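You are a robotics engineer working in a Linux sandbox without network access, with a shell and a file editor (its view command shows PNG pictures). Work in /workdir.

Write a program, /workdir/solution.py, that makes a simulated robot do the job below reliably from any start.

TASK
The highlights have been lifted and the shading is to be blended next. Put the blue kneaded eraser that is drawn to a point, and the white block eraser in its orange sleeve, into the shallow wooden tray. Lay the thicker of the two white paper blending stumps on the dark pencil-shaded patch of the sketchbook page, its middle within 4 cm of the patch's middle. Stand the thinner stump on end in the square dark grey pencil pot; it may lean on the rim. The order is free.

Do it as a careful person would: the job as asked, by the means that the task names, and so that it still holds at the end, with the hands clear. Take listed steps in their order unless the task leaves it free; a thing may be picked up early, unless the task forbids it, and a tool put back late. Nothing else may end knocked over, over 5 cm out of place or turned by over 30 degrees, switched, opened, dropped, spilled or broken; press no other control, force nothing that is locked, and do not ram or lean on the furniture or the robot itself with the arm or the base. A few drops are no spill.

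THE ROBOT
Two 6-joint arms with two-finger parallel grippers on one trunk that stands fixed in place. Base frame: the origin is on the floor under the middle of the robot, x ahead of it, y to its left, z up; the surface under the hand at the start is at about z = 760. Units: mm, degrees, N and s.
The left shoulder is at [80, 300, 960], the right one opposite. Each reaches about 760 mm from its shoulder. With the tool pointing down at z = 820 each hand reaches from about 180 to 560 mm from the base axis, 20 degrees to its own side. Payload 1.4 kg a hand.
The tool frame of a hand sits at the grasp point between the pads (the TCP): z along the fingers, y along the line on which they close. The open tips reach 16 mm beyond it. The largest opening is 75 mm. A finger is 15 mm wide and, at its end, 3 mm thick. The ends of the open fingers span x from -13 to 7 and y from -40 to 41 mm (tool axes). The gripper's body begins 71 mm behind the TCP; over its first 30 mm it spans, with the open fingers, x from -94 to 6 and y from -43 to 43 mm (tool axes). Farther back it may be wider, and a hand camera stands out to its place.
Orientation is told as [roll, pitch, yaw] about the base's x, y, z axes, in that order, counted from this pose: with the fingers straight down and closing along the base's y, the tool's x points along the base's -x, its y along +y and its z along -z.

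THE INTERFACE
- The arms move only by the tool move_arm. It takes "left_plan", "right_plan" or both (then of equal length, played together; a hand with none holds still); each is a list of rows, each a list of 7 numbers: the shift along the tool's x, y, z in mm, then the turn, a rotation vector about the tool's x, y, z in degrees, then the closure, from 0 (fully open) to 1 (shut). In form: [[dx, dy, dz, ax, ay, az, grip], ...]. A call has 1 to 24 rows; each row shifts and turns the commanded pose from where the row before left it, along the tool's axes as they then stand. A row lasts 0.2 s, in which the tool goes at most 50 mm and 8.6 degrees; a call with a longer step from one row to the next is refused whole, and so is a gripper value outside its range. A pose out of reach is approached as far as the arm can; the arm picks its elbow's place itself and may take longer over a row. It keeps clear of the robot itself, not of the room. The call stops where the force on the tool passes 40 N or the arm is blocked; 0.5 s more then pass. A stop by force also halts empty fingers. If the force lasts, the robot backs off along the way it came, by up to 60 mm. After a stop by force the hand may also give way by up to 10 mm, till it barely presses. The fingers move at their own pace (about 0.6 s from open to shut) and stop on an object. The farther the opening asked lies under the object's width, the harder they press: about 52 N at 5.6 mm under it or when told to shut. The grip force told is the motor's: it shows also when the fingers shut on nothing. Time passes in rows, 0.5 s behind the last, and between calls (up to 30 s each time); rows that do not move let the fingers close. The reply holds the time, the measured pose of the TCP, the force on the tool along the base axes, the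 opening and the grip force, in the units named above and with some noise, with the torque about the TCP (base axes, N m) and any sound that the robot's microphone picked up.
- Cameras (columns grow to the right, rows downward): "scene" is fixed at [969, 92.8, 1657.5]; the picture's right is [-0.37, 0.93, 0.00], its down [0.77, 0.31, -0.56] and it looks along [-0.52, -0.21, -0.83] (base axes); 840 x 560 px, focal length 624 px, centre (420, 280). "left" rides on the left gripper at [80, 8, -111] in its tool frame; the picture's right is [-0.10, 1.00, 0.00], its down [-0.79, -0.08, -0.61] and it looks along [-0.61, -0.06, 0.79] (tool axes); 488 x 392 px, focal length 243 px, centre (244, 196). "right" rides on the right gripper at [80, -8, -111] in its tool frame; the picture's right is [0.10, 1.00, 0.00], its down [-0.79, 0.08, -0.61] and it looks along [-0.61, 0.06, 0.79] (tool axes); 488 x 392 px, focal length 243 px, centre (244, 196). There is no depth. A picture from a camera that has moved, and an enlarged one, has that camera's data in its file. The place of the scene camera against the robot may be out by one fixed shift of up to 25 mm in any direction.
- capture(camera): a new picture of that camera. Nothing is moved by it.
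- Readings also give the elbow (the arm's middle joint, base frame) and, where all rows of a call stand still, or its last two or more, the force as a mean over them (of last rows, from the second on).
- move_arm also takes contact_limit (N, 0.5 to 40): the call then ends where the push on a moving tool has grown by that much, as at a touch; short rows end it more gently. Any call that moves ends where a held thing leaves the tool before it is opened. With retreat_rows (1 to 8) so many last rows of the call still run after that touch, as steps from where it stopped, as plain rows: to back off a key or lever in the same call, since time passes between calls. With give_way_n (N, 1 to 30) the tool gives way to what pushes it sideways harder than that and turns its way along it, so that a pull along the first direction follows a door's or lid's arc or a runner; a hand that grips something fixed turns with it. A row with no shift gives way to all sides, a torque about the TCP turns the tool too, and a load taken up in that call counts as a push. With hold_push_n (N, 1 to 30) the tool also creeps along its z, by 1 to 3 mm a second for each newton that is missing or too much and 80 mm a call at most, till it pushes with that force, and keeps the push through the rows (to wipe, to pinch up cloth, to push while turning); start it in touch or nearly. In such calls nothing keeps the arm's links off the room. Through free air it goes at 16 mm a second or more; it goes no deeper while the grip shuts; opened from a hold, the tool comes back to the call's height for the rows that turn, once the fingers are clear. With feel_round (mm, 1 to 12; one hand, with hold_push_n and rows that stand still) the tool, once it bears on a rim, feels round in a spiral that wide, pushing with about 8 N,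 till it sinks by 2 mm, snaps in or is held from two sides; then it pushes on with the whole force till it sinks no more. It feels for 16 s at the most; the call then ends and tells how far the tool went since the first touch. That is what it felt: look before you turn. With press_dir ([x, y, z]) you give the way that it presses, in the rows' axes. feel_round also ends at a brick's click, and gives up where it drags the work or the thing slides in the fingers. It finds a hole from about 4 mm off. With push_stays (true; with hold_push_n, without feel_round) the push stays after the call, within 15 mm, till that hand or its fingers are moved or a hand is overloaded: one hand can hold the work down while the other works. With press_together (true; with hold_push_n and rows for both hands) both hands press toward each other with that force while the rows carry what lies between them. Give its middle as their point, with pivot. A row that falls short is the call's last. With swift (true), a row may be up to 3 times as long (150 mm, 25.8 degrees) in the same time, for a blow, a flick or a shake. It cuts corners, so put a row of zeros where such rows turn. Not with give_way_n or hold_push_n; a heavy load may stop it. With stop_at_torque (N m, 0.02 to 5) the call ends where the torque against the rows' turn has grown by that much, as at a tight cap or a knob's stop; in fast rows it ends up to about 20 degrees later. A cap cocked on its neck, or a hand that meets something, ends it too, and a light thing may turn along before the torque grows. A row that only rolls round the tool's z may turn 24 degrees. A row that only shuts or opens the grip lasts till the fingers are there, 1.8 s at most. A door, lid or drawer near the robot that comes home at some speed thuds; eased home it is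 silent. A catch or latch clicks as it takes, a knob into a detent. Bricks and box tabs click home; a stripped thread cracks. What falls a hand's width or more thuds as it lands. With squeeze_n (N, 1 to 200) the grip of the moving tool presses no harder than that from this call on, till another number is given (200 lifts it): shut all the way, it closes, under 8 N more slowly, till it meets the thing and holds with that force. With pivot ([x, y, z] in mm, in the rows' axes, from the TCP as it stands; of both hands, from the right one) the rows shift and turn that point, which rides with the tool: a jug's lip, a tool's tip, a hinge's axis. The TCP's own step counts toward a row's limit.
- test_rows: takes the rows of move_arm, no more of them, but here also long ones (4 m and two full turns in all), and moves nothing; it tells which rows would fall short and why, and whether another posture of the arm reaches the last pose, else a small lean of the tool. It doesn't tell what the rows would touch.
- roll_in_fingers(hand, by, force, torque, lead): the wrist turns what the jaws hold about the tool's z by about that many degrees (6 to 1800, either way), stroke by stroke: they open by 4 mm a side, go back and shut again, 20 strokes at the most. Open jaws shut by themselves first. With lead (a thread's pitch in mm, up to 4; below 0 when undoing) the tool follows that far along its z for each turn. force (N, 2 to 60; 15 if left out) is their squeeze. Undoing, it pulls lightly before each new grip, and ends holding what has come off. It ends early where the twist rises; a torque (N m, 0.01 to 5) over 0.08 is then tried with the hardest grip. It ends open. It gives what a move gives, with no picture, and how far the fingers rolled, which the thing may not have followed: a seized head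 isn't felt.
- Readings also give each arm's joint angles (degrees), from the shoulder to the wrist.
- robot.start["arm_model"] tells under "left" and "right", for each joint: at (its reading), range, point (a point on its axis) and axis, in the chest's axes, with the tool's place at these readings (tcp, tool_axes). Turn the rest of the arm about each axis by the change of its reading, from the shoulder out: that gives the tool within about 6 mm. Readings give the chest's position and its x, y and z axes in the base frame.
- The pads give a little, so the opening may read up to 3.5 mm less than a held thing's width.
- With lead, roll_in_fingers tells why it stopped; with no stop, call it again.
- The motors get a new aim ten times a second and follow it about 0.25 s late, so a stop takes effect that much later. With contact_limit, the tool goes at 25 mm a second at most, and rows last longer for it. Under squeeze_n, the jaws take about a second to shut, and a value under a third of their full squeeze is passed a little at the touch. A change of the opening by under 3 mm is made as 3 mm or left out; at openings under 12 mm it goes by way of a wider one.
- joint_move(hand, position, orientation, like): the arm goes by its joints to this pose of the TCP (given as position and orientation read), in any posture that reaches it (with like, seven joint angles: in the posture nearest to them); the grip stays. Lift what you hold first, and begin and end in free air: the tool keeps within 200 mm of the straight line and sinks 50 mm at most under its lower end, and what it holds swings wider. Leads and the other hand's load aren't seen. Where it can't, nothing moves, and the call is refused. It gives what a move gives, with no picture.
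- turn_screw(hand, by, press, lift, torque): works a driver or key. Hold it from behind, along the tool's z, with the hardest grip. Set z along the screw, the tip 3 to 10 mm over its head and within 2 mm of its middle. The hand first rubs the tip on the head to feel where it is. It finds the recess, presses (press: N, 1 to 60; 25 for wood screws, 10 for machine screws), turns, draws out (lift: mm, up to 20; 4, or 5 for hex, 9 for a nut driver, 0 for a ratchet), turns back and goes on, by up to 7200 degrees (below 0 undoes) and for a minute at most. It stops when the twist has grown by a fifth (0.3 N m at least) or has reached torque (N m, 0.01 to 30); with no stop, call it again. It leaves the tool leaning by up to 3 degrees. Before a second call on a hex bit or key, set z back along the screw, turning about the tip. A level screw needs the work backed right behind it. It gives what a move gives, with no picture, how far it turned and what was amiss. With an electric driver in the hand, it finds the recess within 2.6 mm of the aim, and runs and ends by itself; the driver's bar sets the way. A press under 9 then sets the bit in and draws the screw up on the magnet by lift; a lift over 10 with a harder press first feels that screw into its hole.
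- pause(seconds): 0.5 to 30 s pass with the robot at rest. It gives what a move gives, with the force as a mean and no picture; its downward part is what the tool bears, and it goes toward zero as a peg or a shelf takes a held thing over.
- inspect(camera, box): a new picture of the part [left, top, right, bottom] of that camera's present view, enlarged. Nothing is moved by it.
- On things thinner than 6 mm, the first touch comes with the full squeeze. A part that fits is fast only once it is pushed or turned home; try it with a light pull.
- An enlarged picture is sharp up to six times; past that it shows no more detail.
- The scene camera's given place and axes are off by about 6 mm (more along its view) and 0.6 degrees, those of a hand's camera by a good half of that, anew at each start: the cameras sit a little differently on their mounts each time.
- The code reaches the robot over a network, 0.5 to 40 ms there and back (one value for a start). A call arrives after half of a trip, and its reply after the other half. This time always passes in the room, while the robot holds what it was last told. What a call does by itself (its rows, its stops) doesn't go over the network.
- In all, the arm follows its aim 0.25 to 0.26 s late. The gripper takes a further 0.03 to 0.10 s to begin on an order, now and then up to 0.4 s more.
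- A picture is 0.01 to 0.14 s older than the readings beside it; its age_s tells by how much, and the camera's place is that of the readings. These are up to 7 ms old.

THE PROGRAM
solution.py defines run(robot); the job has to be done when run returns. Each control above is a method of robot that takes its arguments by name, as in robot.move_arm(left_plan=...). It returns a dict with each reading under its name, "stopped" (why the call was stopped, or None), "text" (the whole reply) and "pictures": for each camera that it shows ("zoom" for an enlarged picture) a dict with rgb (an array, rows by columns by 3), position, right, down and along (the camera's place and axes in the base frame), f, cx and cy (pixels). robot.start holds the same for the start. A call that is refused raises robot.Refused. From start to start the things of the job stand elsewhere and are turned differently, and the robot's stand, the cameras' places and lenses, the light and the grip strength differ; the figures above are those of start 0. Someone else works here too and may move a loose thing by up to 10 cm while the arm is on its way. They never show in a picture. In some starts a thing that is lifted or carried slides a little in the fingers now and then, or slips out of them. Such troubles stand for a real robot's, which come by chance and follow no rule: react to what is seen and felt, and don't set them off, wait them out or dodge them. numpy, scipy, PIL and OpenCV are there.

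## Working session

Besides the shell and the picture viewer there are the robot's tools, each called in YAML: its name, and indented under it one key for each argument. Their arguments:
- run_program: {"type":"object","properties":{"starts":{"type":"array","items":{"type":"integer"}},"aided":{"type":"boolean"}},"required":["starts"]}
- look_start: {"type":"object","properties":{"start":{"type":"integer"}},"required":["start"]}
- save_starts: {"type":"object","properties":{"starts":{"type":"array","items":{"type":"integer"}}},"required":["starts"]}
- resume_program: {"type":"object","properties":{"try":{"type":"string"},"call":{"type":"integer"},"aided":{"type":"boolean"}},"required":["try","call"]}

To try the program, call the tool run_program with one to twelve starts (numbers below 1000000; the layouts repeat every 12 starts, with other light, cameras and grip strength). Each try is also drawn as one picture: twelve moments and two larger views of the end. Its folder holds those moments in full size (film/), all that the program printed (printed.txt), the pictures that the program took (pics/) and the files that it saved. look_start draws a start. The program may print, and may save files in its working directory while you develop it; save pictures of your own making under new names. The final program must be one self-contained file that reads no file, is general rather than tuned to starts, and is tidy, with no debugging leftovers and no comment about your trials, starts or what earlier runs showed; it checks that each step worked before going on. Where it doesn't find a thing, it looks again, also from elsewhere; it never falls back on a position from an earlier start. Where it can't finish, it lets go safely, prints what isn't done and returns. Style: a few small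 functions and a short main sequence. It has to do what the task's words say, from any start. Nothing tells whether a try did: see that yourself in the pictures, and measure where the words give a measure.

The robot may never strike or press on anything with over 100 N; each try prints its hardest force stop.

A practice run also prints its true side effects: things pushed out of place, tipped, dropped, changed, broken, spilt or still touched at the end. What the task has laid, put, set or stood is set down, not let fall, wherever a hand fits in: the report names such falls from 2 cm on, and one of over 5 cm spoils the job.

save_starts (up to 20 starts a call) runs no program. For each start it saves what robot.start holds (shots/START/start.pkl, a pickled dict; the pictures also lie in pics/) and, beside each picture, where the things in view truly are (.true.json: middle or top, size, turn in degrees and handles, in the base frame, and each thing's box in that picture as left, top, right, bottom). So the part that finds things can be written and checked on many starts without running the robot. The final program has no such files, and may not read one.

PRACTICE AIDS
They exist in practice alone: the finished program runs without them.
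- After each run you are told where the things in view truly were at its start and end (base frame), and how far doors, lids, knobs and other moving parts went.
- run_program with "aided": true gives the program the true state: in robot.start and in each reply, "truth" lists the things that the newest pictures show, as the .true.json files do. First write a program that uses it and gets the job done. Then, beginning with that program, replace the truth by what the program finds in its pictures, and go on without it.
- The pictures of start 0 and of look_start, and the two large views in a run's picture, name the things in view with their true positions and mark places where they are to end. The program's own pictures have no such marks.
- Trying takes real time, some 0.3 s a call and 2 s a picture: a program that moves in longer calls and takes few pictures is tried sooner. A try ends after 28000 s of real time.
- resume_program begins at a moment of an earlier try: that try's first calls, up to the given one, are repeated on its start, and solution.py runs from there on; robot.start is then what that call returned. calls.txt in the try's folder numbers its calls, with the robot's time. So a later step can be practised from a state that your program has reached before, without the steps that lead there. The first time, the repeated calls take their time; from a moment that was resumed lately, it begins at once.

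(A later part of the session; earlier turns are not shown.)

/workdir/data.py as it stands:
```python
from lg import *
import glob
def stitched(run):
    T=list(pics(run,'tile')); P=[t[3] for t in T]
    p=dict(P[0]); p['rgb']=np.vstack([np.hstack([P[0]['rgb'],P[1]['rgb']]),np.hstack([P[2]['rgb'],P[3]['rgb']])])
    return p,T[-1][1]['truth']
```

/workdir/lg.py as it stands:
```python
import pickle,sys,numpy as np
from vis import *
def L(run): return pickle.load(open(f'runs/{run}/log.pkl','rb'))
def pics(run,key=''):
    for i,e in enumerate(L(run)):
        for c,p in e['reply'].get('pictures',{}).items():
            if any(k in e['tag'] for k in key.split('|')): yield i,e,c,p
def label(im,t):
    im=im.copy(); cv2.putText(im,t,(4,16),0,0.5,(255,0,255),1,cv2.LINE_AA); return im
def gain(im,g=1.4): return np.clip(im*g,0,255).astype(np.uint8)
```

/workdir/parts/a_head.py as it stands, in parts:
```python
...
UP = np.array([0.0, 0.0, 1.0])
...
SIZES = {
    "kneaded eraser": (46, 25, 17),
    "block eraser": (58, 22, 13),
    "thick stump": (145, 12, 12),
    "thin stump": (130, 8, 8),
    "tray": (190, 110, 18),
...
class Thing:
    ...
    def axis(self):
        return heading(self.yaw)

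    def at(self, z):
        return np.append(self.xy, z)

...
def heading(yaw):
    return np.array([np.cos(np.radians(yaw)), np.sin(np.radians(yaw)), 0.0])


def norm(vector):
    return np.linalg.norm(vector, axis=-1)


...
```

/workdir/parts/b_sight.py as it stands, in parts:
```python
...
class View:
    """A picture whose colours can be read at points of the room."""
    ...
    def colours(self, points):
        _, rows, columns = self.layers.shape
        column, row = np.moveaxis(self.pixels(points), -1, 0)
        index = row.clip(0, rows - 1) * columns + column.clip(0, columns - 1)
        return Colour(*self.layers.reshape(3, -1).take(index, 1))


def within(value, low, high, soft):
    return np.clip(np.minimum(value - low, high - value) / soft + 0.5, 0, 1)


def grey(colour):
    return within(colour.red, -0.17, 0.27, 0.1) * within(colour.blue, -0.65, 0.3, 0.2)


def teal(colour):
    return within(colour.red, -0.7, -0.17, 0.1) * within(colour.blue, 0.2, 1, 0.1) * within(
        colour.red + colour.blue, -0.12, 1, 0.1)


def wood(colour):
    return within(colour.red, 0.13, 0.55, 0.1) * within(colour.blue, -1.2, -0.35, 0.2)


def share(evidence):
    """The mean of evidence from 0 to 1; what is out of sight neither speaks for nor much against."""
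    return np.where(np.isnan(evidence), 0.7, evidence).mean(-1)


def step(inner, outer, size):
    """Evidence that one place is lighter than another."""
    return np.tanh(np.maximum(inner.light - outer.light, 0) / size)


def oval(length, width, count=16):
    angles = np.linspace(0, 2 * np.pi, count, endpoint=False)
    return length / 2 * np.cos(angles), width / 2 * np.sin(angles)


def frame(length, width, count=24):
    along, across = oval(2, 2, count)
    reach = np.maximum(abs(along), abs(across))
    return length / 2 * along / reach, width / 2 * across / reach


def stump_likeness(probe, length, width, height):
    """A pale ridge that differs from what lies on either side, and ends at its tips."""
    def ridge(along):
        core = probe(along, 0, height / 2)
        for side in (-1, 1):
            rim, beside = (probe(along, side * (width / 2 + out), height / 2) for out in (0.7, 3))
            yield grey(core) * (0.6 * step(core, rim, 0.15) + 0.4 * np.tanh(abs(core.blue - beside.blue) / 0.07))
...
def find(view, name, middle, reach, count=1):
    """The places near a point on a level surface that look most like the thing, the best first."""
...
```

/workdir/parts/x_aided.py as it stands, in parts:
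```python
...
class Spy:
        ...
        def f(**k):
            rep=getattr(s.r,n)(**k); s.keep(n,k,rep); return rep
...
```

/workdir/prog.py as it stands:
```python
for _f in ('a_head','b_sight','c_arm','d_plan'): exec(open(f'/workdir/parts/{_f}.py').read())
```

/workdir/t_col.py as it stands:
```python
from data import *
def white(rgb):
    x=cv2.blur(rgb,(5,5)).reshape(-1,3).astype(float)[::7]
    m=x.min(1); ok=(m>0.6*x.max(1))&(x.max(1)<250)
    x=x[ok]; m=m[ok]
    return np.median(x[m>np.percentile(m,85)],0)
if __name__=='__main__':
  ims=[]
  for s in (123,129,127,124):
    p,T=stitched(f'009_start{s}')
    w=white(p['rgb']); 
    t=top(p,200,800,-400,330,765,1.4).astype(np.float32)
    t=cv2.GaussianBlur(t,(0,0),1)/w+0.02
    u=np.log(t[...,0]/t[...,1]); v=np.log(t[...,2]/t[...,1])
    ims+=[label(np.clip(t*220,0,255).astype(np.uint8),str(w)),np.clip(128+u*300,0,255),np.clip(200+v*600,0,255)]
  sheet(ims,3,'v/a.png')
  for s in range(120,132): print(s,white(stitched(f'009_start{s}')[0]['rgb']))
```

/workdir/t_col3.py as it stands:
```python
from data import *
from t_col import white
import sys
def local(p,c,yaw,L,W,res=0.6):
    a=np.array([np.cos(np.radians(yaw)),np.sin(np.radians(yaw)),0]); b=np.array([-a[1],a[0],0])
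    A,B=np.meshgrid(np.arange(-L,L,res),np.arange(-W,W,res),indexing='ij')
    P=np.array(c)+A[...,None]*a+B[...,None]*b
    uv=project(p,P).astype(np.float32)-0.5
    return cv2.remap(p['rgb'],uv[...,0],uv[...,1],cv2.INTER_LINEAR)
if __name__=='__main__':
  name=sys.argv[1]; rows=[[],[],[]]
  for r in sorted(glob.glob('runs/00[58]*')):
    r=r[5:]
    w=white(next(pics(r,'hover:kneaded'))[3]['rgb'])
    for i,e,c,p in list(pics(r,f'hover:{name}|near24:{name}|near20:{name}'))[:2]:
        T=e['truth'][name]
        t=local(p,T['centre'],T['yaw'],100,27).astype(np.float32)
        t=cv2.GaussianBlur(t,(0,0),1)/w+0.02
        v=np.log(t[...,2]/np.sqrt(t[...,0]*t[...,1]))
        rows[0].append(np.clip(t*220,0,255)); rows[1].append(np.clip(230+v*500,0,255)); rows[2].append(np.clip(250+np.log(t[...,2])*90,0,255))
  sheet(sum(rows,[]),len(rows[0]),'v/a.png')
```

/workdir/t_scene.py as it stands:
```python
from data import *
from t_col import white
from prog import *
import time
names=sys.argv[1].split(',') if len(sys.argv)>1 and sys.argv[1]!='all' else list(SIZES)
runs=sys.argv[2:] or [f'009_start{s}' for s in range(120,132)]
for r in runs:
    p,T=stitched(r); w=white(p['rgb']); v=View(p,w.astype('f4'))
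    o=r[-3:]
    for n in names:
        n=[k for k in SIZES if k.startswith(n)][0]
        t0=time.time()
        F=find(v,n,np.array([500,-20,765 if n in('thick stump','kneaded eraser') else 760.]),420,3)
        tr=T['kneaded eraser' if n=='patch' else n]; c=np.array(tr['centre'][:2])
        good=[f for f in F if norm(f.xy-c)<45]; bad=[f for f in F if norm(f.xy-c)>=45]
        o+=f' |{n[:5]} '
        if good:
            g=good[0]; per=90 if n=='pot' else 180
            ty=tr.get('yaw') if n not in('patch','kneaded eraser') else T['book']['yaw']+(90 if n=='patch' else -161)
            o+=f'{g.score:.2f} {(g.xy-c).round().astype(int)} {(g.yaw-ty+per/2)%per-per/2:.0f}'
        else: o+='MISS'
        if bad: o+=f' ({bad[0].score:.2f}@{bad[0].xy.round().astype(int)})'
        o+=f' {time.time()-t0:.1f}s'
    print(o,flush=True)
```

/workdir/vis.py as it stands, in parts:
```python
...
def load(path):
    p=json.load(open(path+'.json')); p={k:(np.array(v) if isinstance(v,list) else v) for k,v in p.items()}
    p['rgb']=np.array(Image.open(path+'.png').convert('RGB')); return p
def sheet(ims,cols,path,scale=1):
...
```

```bash
cd /workdir && sleep 2; timeout 550 python t_scene.py thick,thin
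```

```text
120 |thick MISS (1.00@[650 135]) 4.3s |thin  1.00 [  4 -18] -0 (0.64@[657 282]) 10.2s
121 |thick MISS (0.78@[393 233]) 4.2s |thin  0.84 [-35  -4] -0 (0.75@[446  37]) 9.6s
122 |thick MISS (1.00@[526  94]) 3.8s |thin  1.00 [ -3 -17] 0 (0.69@[ 838 -195]) 8.0s
123 |thick MISS (1.00@[520 206]) 3.7s |thin  1.00 [ -2 -17] -0 (0.86@[651   2]) 8.4s
124 |thick MISS (0.92@[207   1]) 4.6s |thin  0.93 [-24  12] 1 (0.80@[330 227]) 10.6s
125 |thick MISS (1.00@[519 144]) 3.9s |thin  1.00 [ -3 -19] -1 (0.62@[753 -78]) 9.0s
126 |thick MISS (1.00@[524 209]) 3.7s |thin  1.00 [-10  -5] -0 (0.62@[739 -59]) 8.9s
127 |thick MISS (1.00@[603 165]) 4.2s |thin  1.00 [-1 -7] 0 (0.65@[815 -75]) 9.8s
128 |thick MISS (1.00@[582 202]) 4.2s |thin  1.00 [  6 -27] 0 (0.70@[754 -48]) 9.9s
129 |thick 0.71 [-30  -8] 1 (1.00@[467 168]) 4.0s |thin  1.00 [-31  -3] 1 (0.76@[ 536 -101]) 9.4s
130 |thick MISS (1.00@[457 238]) 3.9s |thin  1.00 [-22  -6] 1 (0.85@[ 149 -372]) 9.4s
131 |thick MISS (1.00@[432 266]) 3.5s |thin  1.00 [ 5 16] 0 (0.73@[681 123]) 7.4s
```

```bash
cd /workdir && cat > t_off.py <<'E'
from data import *
from t_col import white
from prog import *
OFF={}
for s in range(120,132):
    r=f'009_start{s}'; p,T=stitched(r); v=View(p,white(p['rgb']).astype('f4'))
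    OFF[r]={n:find(v,n,np.append(T[n]['centre'][:2],765 if n[0]=='k' else 760),40)[0].xy-T[n]['centre'][:2] for n in ('kneaded eraser','block eraser')}
pickle.dump(OFF,open('off.pkl','wb'))
E
python t_off.py; cat > t_v.py <<'E'
from data import *
from t_col import white
from t_col3 import local
OFF=pickle.load(open('off.pkl','rb'))
rows=[[],[],[]]
for r in OFF:
    p,T=stitched(r); w=white(p['rgb'])
    for k,(n,o,L,W,res) in enumerate((('thick stump','kneaded eraser',90,30,.5),('block eraser','block eraser',45,24,.4),('kneaded eraser','kneaded eraser',40,24,.4))):
        t=local(p,np.array(T[n]['centre'])+np.append(OFF[r][o],6 if k==1 else 0),T[n].get('yaw',T['book']['yaw']-161),L,W,res)
        rows[k].append(np.clip(t/w*200,0,255))
im=np.vstack([np.hstack(x) for x in rows]).astype(np.uint8)
rows=[]
for r in sorted(glob.glob('runs/008*')):
    r=r[5:]
    w=white(next(pics(r,'survey'))[3]['rgb'])
    a=[];b=[]
    for n,o,L in (('block eraser',a,45),('kneaded eraser',b,40)):
      for i,e,c,p in list(pics(r,f'hover:{n}|near24:{n}'))[:2]:
        T=e['truth']
        o.append(np.clip(local(p,np.array(T[n]['centre'])+[0,0,6*(n[0]=='b')],T[n].get('yaw',T['book']['yaw']-161),L,24,.4)/w*250,0,255))
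    rows.append(np.vstack([np.hstack(a),np.hstack(b)]))
Image.fromarray(np.vstack([im,np.hstack(rows).astype(np.uint8)])).save('v/a.png')
E
python t_v.py
```

```text
(no output)
```

View /workdir/v/a.png

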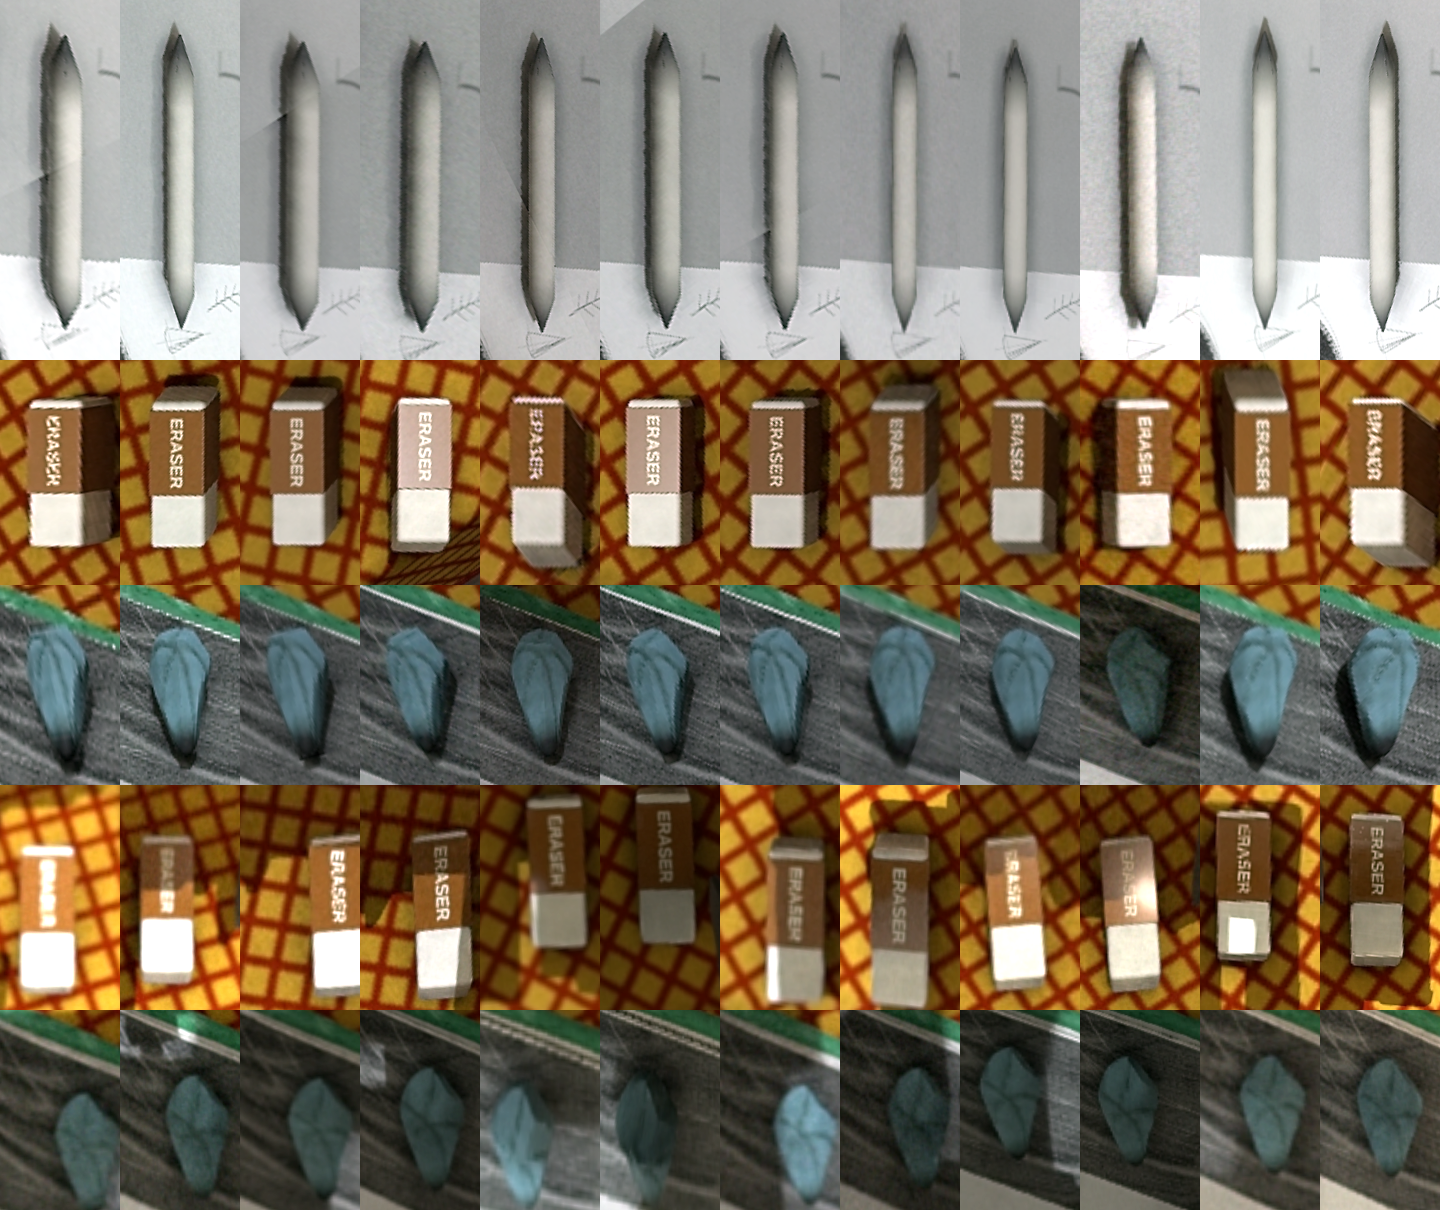

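```bash
cd /workdir && python - <<'E'
import re
s=open('parts/b_sight.py').read()
head=s[:s.index('def grey(colour)')]
body='''def grey(colour):
    return within(colour.red, -0.17, 0.27, 0.1) * within(colour.blue, -0.65, 0.3, 0.2)


def teal(colour):
    return within(colour.red, -0.6, -0.12, 0.1) * within(colour.blue - colour.red, 0.2, 2, 0.15) * within(
        colour.blue + 0.6 * colour.red, -0.12, 1, 0.1)


def wood(colour):
    return within(colour.red, 0.1, 0.55, 0.1) * within(colour.blue, -1.2, -0.25, 0.2)


def share(evidence):
    """The mean of evidence from 0 to 1; what is out of sight neither speaks for nor much against."""
    return np.where(np.isnan(evidence), 0.7, evidence).mean(-1)


def exceeds(more, less, by):
    return np.tanh(np.maximum(more - less, 0) / by)


def oval(length, width, count=16):
    angles = np.linspace(0, 2 * np.pi, count, endpoint=False)
    return length / 2 * np.cos(angles), width / 2 * np.sin(angles)


def frame(length, width, count=24):
    along, across = oval(2, 2, count)
    reach = np.maximum(abs(along), abs(across))
    return length / 2 * along / reach, width / 2 * across / reach


def stump_likeness(probe, length, width, height):
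    """A pale ridge that differs from what lies on either side, and ends at its tips."""
    def ridge(along):
        core = probe(along, 0, height / 2)
        for side in (-1, 1):
            flank, rim, beside = (probe(along, side * (width / 2 + out), height / 2) for out in (-1.5, 0.5, 2.5))
            tint = exceeds(abs(core.blue - beside.blue), 0, 0.05)
            yield grey(core) * grey(flank) * (0.6 * exceeds(core.light, rim.light, 0.12) + 0.4 * tint)

    left, right = ridge(np.linspace(-1, 1, 11) * (length / 2 - 1.4 * width))
    beyond = np.minimum(*ridge(np.array([-10, -5, 0, 0, 5, 10]) + np.repeat([-0.5, 0.5], 3) * length))
    return share(left) * share(right) * (0.5 + 0.5 * share(1 - beyond))


def kneaded_likeness(probe, length, width, height):
    """A teal drop whose point lies along its axis."""
    def drop(out):
        along, across = oval(length + out, width + out, 20)
        return teal(probe(along, across * (1 - 0.7 * along / (length + out)), height / 2))

    ends = share(teal(probe(np.array([12, 15, 18]), 0, height / 3))) * share(teal(probe(np.array([-18, -15]), 0, height / 2)))
    return ends * share(drop(-9)) * share(1 - drop(8)) ** 2


def block_likeness(probe, length, width, height):
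    """A white end, a redder sleeve with light lettering, and a white strip at the other end."""
    along, across = frame(13, width - 6, 8)
    end, around = probe(along + 18.5, across, height), probe(1.9 * along + 22, 2.3 * across, height)
    along = np.tile(np.linspace(-21, 4, 4), 2)
    sleeve, letters = probe(along, np.repeat([-7.5, 7.5], 4), height), probe(np.linspace(-21, 4, 8), 0, height)
    lettering = np.nan_to_num(exceeds(letters.light.mean(-1), sleeve.light.mean(-1), 0.12), nan=0.7)
    butt = probe(-27.5, np.array([-7, 0, 7]), height)
    return (share(grey(end)) ** 2 * share(exceeds(end.light, around.light, 0.3))
            * share(exceeds(sleeve.red, end.red, 0.1)) * (0.5 + 0.5 * lettering) * (0.6 + 0.4 * share(grey(butt))))


def tray_likeness(probe, length, width, height):
    inside = wood(probe(*frame(length - 12, width - 12, 40), height))
    floor = wood(probe(*frame(length / 2, width / 2, 12), 4))
    outside = wood(probe(*frame(length + 16, width + 16, 40), height))
    return share(inside) * share(floor) * share(1 - outside)


def pot_likeness(probe, length, width, height):
    """A grey box with a darker hollow, among things of other colours."""
    rim, hollow = probe(*frame(length - 4, width - 4), height), probe(*frame(length - 22, width - 22), height)
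    base = probe(*frame(length - 10, width - 10), 4)
    outside = [share(1 - grey(probe(*frame(length + 14, width + 14), level))) for level in (0, height)]
    return (share(grey(rim)) * share(grey(base)) * share(grey(hollow))
            * (0.5 + 0.5 * share(exceeds(rim.light, hollow.light, 0.2))) * np.minimum(1, np.sqrt(sum(outside))))


def patch_likeness(probe, length, width, height):
    """A dark half oval on the light page; its straight side is on the left."""
    angles = np.radians(np.linspace(10, 170, 20))
    inside, outside = (probe((length / 2 + out) * np.cos(angles), width / 2 - (width + out) * np.sin(angles), height)
                       for out in (-9, 7))
    straight = probe(np.linspace(-0.4, 0.4, 9) * length, width / 2 - 6, height)
    return share(grey(inside) * grey(outside) * exceeds(outside.light, inside.light, 0.4)) * share(grey(straight))


def stump_middle(probe, length, width, height):
    core, ring = probe(0, 0, height / 2), probe(*oval(width + 4, width + 4, 8), height / 2)
    return grey(core)[:, 0] * exceeds(core.light[:, 0], np.fmin.reduce(ring.light, -1), 0.4)


def coloured_middle(colour):
    return lambda probe, length, width, height: colour(probe(0, 0, height / 2))[:, 0]


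# How each thing looks, the colour of its middle, and the step of the search for it.
LOOKS = {
    "kneaded eraser": (kneaded_likeness, coloured_middle(teal), 3),
    "block eraser": (block_likeness, None, 4),
    "thick stump": (stump_likeness, stump_middle, 3),
    "thin stump": (stump_likeness, stump_middle, 2.5),
    "tray": (tray_likeness, None, 10),
    "pot": (pot_likeness, coloured_middle(grey), 6),
    "patch": (patch_likeness, None, 9),
}


def prober(view, name, middles, axis):
    """Reads colours at offsets from places of a thing. Across a stump means across the line of sight."""
    side = np.cross(view.origin - middles if "stump" in name else UP, axis).reshape(-1, 1, 3)
    side, middles = (side / norm(side)[..., None]).astype("f4"), middles[:, None].astype("f4")

    def probe(along, across, up):
        along, across, up = np.atleast_1d(*np.broadcast_arrays(along, across, up))
        return view.colours(middles + (np.outer(along, axis) + np.outer(up, UP)).astype("f4") + across[:, None].astype("f4") * side)

    return probe


def square(middle, reach, spacing):
    offsets = np.arange(-int(reach / spacing), int(reach / spacing) + 1) * spacing
    return middle + np.array(list(product(offsets, offsets, [0])))


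def best_fits(view, name, middles, yaws):
    scores = np.array([LOOKS[name][0](prober(view, name, middles, heading(yaw)), *SIZES[name]) for yaw in yaws])
    return scores.max(0), yaws[scores.argmax(0)]


def find(view, name, middle, reach, count=1):
    """The places near a point on a level surface that look most like the thing, the best first."""
    _, sieve, spacing = LOOKS[name]
    length, width, height = SIZES[name]
    turn_step = min(15, 130 * spacing / length * 1.6)
    middles = square(middle, reach, spacing)
    middles = middles[np.isfinite(view.colours(middles + UP * height / 2).light)]
    if sieve and len(middles):
        middles = middles[sieve(prober(view, name, middles, heading(0)), *SIZES[name]) > 0.25]
    if not len(middles):
        return []
    span = 360 if "eraser" in name or name == "patch" else 90 if name == "pot" else 180
    scores, yaws = best_fits(view, name, middles, np.arange(0, span, turn_step))
    found = []
    for _ in range(count + 2):
        best = scores.argmax()
        near = square(middles[best], max(8, 1.5 * spacing), spacing / 4)
        fine, fine_yaws = best_fits(view, name, near, yaws[best] + np.linspace(-1, 1, 9) * turn_step)
        top = fine >= 0.97 * fine.max()
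        found.append(Thing(name, near[top, :2].mean(0), fine_yaws[top].mean(), fine.max()))
        scores[(abs(found[-1].local(middles)) < [length / 2 + 20, width / 2 + 8]).all(-1)] = 0
    return sorted(found, key=lambda thing: -thing.score)[:count]


'''
open('parts/b_sight.py','w').write(head+body)
E
sed -i 's/np.array(\[500,-20,765/np.array([560,-20,765/; s/760.\]),420,3)/760.]),400,3)/' t_scene.py
python t_scene.py kne,block >o1 & python t_scene.py thick,thin > o2; wait; cat o1 o2
```

```text
120 |knead 0.72 [  0 -24] -1 (0.67@[ 785 -419]) 0.1s |block 0.96 [  7 -16] 2 (0.67@[294 -66]) 1.6s
121 |knead 0.92 [-21  -7] 5 (1.00@[ 749 -401]) 0.1s |block 1.00 [-24  -5] -1 (0.69@[451  18]) 1.3s
122 |knead 0.93 [  2 -15] 17 (0.90@[ 720 -411]) 0.1s |block 1.00 [  1 -16] -1 (0.59@[450  -9]) 1.3s
123 |knead 1.00 [  1 -16] 11 (0.79@[ 771 -365]) 0.1s |block 0.86 [16 18] 17 (0.67@[276  69]) 1.5s
124 |knead 1.00 [-13  15] -0 (0.68@[612 317]) 0.1s |block 0.89 [-19  15] 0 (0.61@[762 140]) 1.6s
125 |knead 1.00 [  0 -26] 9 (0.94@[ 775 -374]) 0.1s |block 0.82 [ -3 -19] -1 (0.75@[368 -56]) 1.5s
126 |knead 0.99 [ -8 -10] 6 (0.99@[ 769 -357]) 0.1s |block 0.99 [-9 -2] 1 (0.75@[487  50]) 1.5s
127 |knead 0.87 [ -5 -11] -1 (0.95@[ 771 -412]) 0.1s |block 1.00 [ 0 -6] 2 (0.57@[272  95]) 1.4s
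128 |knead 1.00 [ 12 -21] 0 (0.27@[ 361 -220]) 0.1s |block 0.88 [ 11 -29] -1 (0.60@[416 193]) 1.4s
129 |knead 1.00 [-26  -6] 6 (0.88@[ 699 -399]) 0.1s |block 1.00 [-31  -5] -2 (0.66@[ 621 -120]) 1.3s
130 |knead 0.73 [-12 -15] -8 (0.28@[346 -35]) 0.1s |block 1.00 [-18  -8] 1 (0.69@[697 -18]) 1.4s
131 |knead 0.77 [4 8] -22 (0.63@[724  -3]) 0.1s |block 0.89 [ 8 13] -1 (0.63@[463 -15]) 1.3s
120 |thick MISS (0.69@[662 285]) 3.8s |thin  1.00 [  6 -18] 0 (0.70@[681 -51]) 5.0s
121 |thick 0.64 [-19  -8] -1 (0.66@[542  55]) 3.0s |thin  0.86 [-31  -4] -0 (0.65@[537  57]) 3.9s
122 |thick 0.58 [  2 -22] 0 (0.54@[535  -7]) 3.3s |thin  1.00 [ -3 -17] 0 (0.60@[517  -4]) 4.2s
123 |thick 0.60 [ -7 -19] -2 (0.53@[202  99]) 3.9s |thin  1.00 [ -1 -17] 0 (0.64@[649  -2]) 5.3s
124 |thick 0.74 [-15  12] 1 (0.70@[191  59]) 3.3s |thin  0.94 [-23  14] 0 (0.76@[659 -16]) 4.4s
125 |thick 0.65 [ -1 -32] 0 (0.60@[644  82]) 3.0s |thin  1.00 [ -3 -21] 0 (0.64@[595 118]) 4.0s
126 |thick 0.66 [-11 -13] 1 (0.54@[587  57]) 2.7s |thin  1.00 [-9 -5] -0 (0.59@[552  86]) 3.9s
127 |thick 0.71 [ -8 -15] -0 (0.60@[607   6]) 3.0s |thin  1.00 [-1 -6] 0 (0.60@[602  12]) 3.5s
128 |thick 0.72 [  6 -19] -1 (0.56@[742  67]) 2.5s |thin  1.00 [  5 -27] 0 (0.64@[ 462 -290]) 3.2s
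129 |thick 0.78 [-30  -1] 1 (0.56@[676  47]) 2.3s |thin  1.00 [-31  -2] 1 (0.80@[ 382 -217]) 3.3s
130 |thick 0.72 [-15 -18] 1 (0.88@[ 168 -369]) 2.4s |thin  1.00 [-19  -6] 0 (0.84@[ 156 -370]) 3.3s
131 |thick 0.70 [9 9] 1 (0.73@[645 165]) 2.4s |thin  1.00 [ 7 15] 0 (0.71@[682 122]) 3.7s
```

```bash
cd /workdir && cat > t_fp.py <<'E'
from data import *
from t_col import white
from t_col3 import local
from prog import *
n=[k for k in SIZES if k.startswith(sys.argv[1])][0]
runs=sys.argv[2:] or [f'009_start{s}' for s in range(120,132)]
cols=[]
for r in runs:
    p,T=stitched(r); w=white(p['rgb']); v=View(p,w.astype('f4'))
    z=765 if n in('thick stump','kneaded eraser') else 760.
    F=find(v,n,np.array([560,-20,z]),400,4)
    L,W,H=SIZES[n]; res=max(L*1.4/200,W*2/130)
    ims=[label(np.clip(local(p,f.at(z+H/2),f.yaw,100*res,65*res,res)[:200,:130]/w*220,0,255).astype(np.uint8),f'{r[-2:]} {f.score:.2f}') for f in F]
    cols.append(ims+[ims[0]*0]*(4-len(ims)))
sheet([c[k] for k in range(4) for c in cols],len(cols),f'v/fp_{sys.argv[1]}.png')
E
python t_fp.py thick & (python t_fp.py kne; python t_fp.py block); wait; python -c "
from PIL import Image; import numpy as np
Image.fromarray(np.vstack([np.array(Image.open(f'v/fp_{n}.png'))[:600] for n in ('thick','kne','block')])).save('v/a.png')"
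```

```text
(no output)
```

View /workdir/v/a.png

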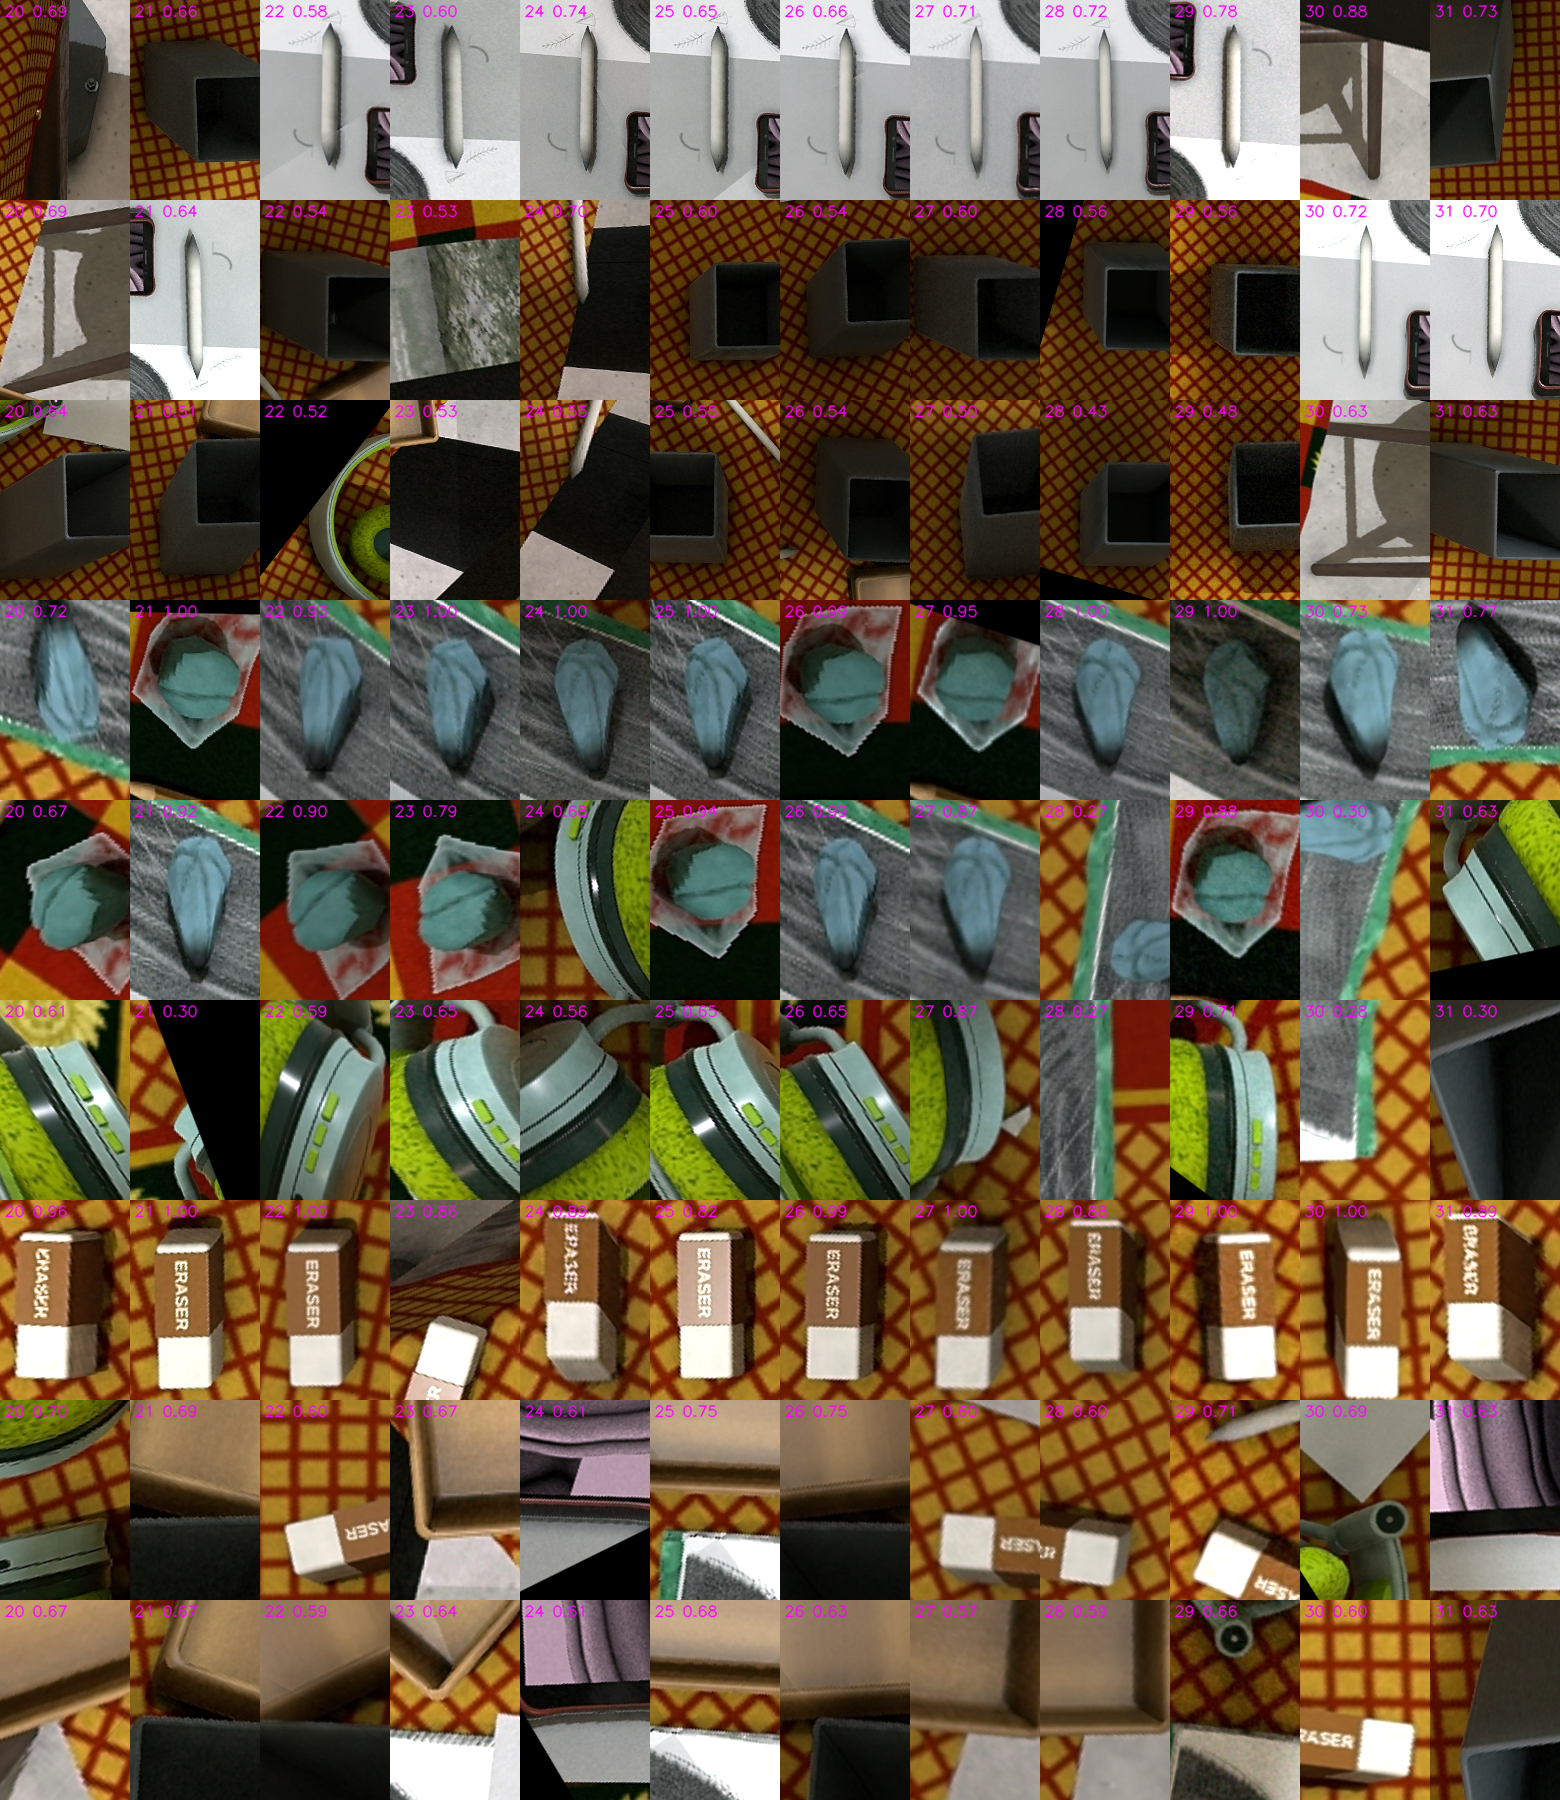

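```bash
cd /workdir && cat > t_stat.py <<'E'
from data import *
from t_col import white
from prog import *
def stats(v,n,f,z,args):
    c=prober(v,n,f.at(z)[None],f.axis)(*args)
    return [np.nanmedian(x) for x in c]
R={}
def add(k,x): R.setdefault(k,[]).append(x)
def do(v,T,kind,only=None):
    for n,z in (('kneaded eraser',765),('block eraser',760),('thick stump',765),('thin stump',760),('tray',760),('pot',760)):
        if only and n!=only: continue
        F=find(v,n,np.append(T[n]['centre'][:2],z),36)
        if not F: continue
        f=F[0]
        if n[0]=='k': add(kind+' kn',stats(v,n,f,z,(*oval(24,10),8)))
        if n[0]=='b':
            add(kind+' end',stats(v,n,f,z,(18+np.array([-3,3,0]),0,13))); add(kind+' sleeve',stats(v,n,f,z,(np.tile([-20,-10,0],2),np.repeat([-7.5,7.5],3),13)))
        if 'stump' in n: add(kind+' '+n,stats(v,n,f,z,(np.linspace(-45,45,9),0,5)))
        if n=='tray': add(kind+' tray',stats(v,n,f,z,(*oval(120,60),4))); add(kind+' trayrim',stats(v,n,f,z,(*frame(182,102),18))); add(kind+' cloth',stats(v,n,f,z,(*frame(230,150),0)))
        if n=='pot': add(kind+' potrim',stats(v,n,f,z,(*frame(75,75),98)));add(kind+' pothollow',stats(v,n,f,z,(*frame(50,50),98)))
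for s in range(120,132):
    p,T=stitched(f'009_start{s}'); v=View(p,white(p['rgb']).astype('f4')); do(v,T,'S')
for r in sorted(glob.glob('runs/00[58]*')):
    r=r[5:]; w=white(next(pics(r,'survey'))[3]['rgb']).astype('f4')
    for i,e,c,p in pics(r,'hover|near'):
        do(View(p,w),e['truth'],'H',e['tag'].split(':')[1])
for k in sorted(R):
    a=np.array(R[k]); a=np.column_stack([a,a[:,1]+a[:,2]])
    print(f'{k:15s}',len(a),' '.join(f"{n}:{np.nanpercentile(a[:,j],[0,10,50,90,100]).round(2)}" for j,n in enumerate(('light','red','blue','v'))))
E
python t_stat.py 2>&1 | sed 's/  */ /g'
```

```text
H end 27 light:[-1.14 -1.05 -0.47 0.23 0.38] red:[-0.02 0.01 0.03 0.06 0.07] blue:[-0.25 -0.24 -0.18 -0.05 -0.03] v:[-0.19 -0.18 -0.14 -0.03 -0.02]
H kn 27 light:[-1.83 -1.42 -1.18 -0.82 -0.44] red:[-0.29 -0.28 -0.25 -0.22 -0.21] blue:[0.16 0.18 0.22 0.29 0.36] v:[-0.05 -0.05 -0.03 0.01 0.08]
H sleeve 27 light:[-3.12 -3.05 -2.05 -1.24 -0.93] red:[0.24 0.33 0.45 0.54 0.55] blue:[-1.73 -1.71 -1.35 -0.74 -0.44] v:[-1.19 -1.17 -0.88 -0.41 -0.2 ]
H thick stump 27 light:[-1.06 -0.93 -0.61 -0.19 0.02] red:[-0.02 -0. 0.05 0.07 0.09] blue:[-0.25 -0.23 -0.19 -0.02 0.02] v:[-0.17 -0.16 -0.15 -0.02 0.01]
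H thin stump 30 light:[-0.96 -0.91 -0.41 0.07 0.34] red:[-0.02 -0.02 0.04 0.1 0.1 ] blue:[-0.31 -0.27 -0.17 -0.04 -0. ] v:[-0.21 -0.18 -0.12 -0.02 -0.01]
S cloth 12 light:[-2.52 -2.38 -2.16 -1.7 -1.5 ] red:[0.29 0.32 0.39 0.53 0.57] blue:[-1.83 -1.66 -1.48 -1.37 -1.33] v:[-1.26 -1.23 -1.08 -1.03 -0.99]
S end 12 light:[-0.06 -0.05 0.13 0.19 0.2 ] red:[0.01 0.01 0.03 0.03 0.04] blue:[-0.09 -0.08 -0.07 -0.07 -0.06] v:[-0.06 -0.05 -0.05 -0.05 -0.04]
S kn 12 light:[-0.95 -0.68 -0.45 -0.27 -0.25] red:[-0.3 -0.29 -0.28 -0.26 -0.23] blue:[0.2 0.31 0.35 0.36 0.37] v:[-0.04 0.05 0.07 0.08 0.08]
S pothollow 12 light:[-3. -2.98 -2.75 -2.31 -2.08] red:[-0.06 -0.02 -0.01 0.04 0.12] blue:[-0.18 -0.15 -0.12 -0.09 -0.09] v:[-0.14 -0.14 -0.13 -0.1 -0. ]
S potrim 12 light:[-1.79 -1.72 -1.54 -1.34 -1.23] red:[-0.01 -0.01 0.02 0.03 0.03] blue:[-0.16 -0.12 -0.1 -0.09 0.01] v:[-0.12 -0.1 -0.09 -0.07 0. ]
S sleeve 12 light:[-2.29 -1.72 -1.38 -1.12 -0.31] red:[0.16 0.34 0.42 0.44 0.46] blue:[-1.42 -1.18 -1.11 -0.72 -0.27] v:[-0.96 -0.74 -0.67 -0.37 -0.11]
S thick stump 12 light:[-0.18 -0.16 -0.07 0.12 0.13] red:[-0. 0. 0.02 0.03 0.04] blue:[-0.07 -0.07 -0.05 -0.04 -0.04] v:[-0.05 -0.05 -0.04 -0.03 -0.03]
S thin stump 12 light:[-0.9 -0.88 -0.48 0.03 0.06] red:[0. 0.02 0.05 0.09 0.1 ] blue:[-0.28 -0.26 -0.15 -0.06 -0.04] v:[-0.18 -0.17 -0.1 -0.04 -0.04]
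S tray 12 light:[-1.24 -1. -0.8 -0.68 -0.56] red:[0.17 0.18 0.23 0.26 0.27] blue:[-0.71 -0.7 -0.55 -0.39 -0.37] v:[-0.44 -0.43 -0.33 -0.21 -0.2 ]
S trayrim 12 light:[-2.16 -1.55 -1.28 -0.9 -0.86] red:[0.23 0.24 0.28 0.3 0.38] blue:[-1.1 -0.85 -0.7 -0.62 -0.6 ] v:[-0.72 -0.55 -0.43 -0.38 -0.35]
```

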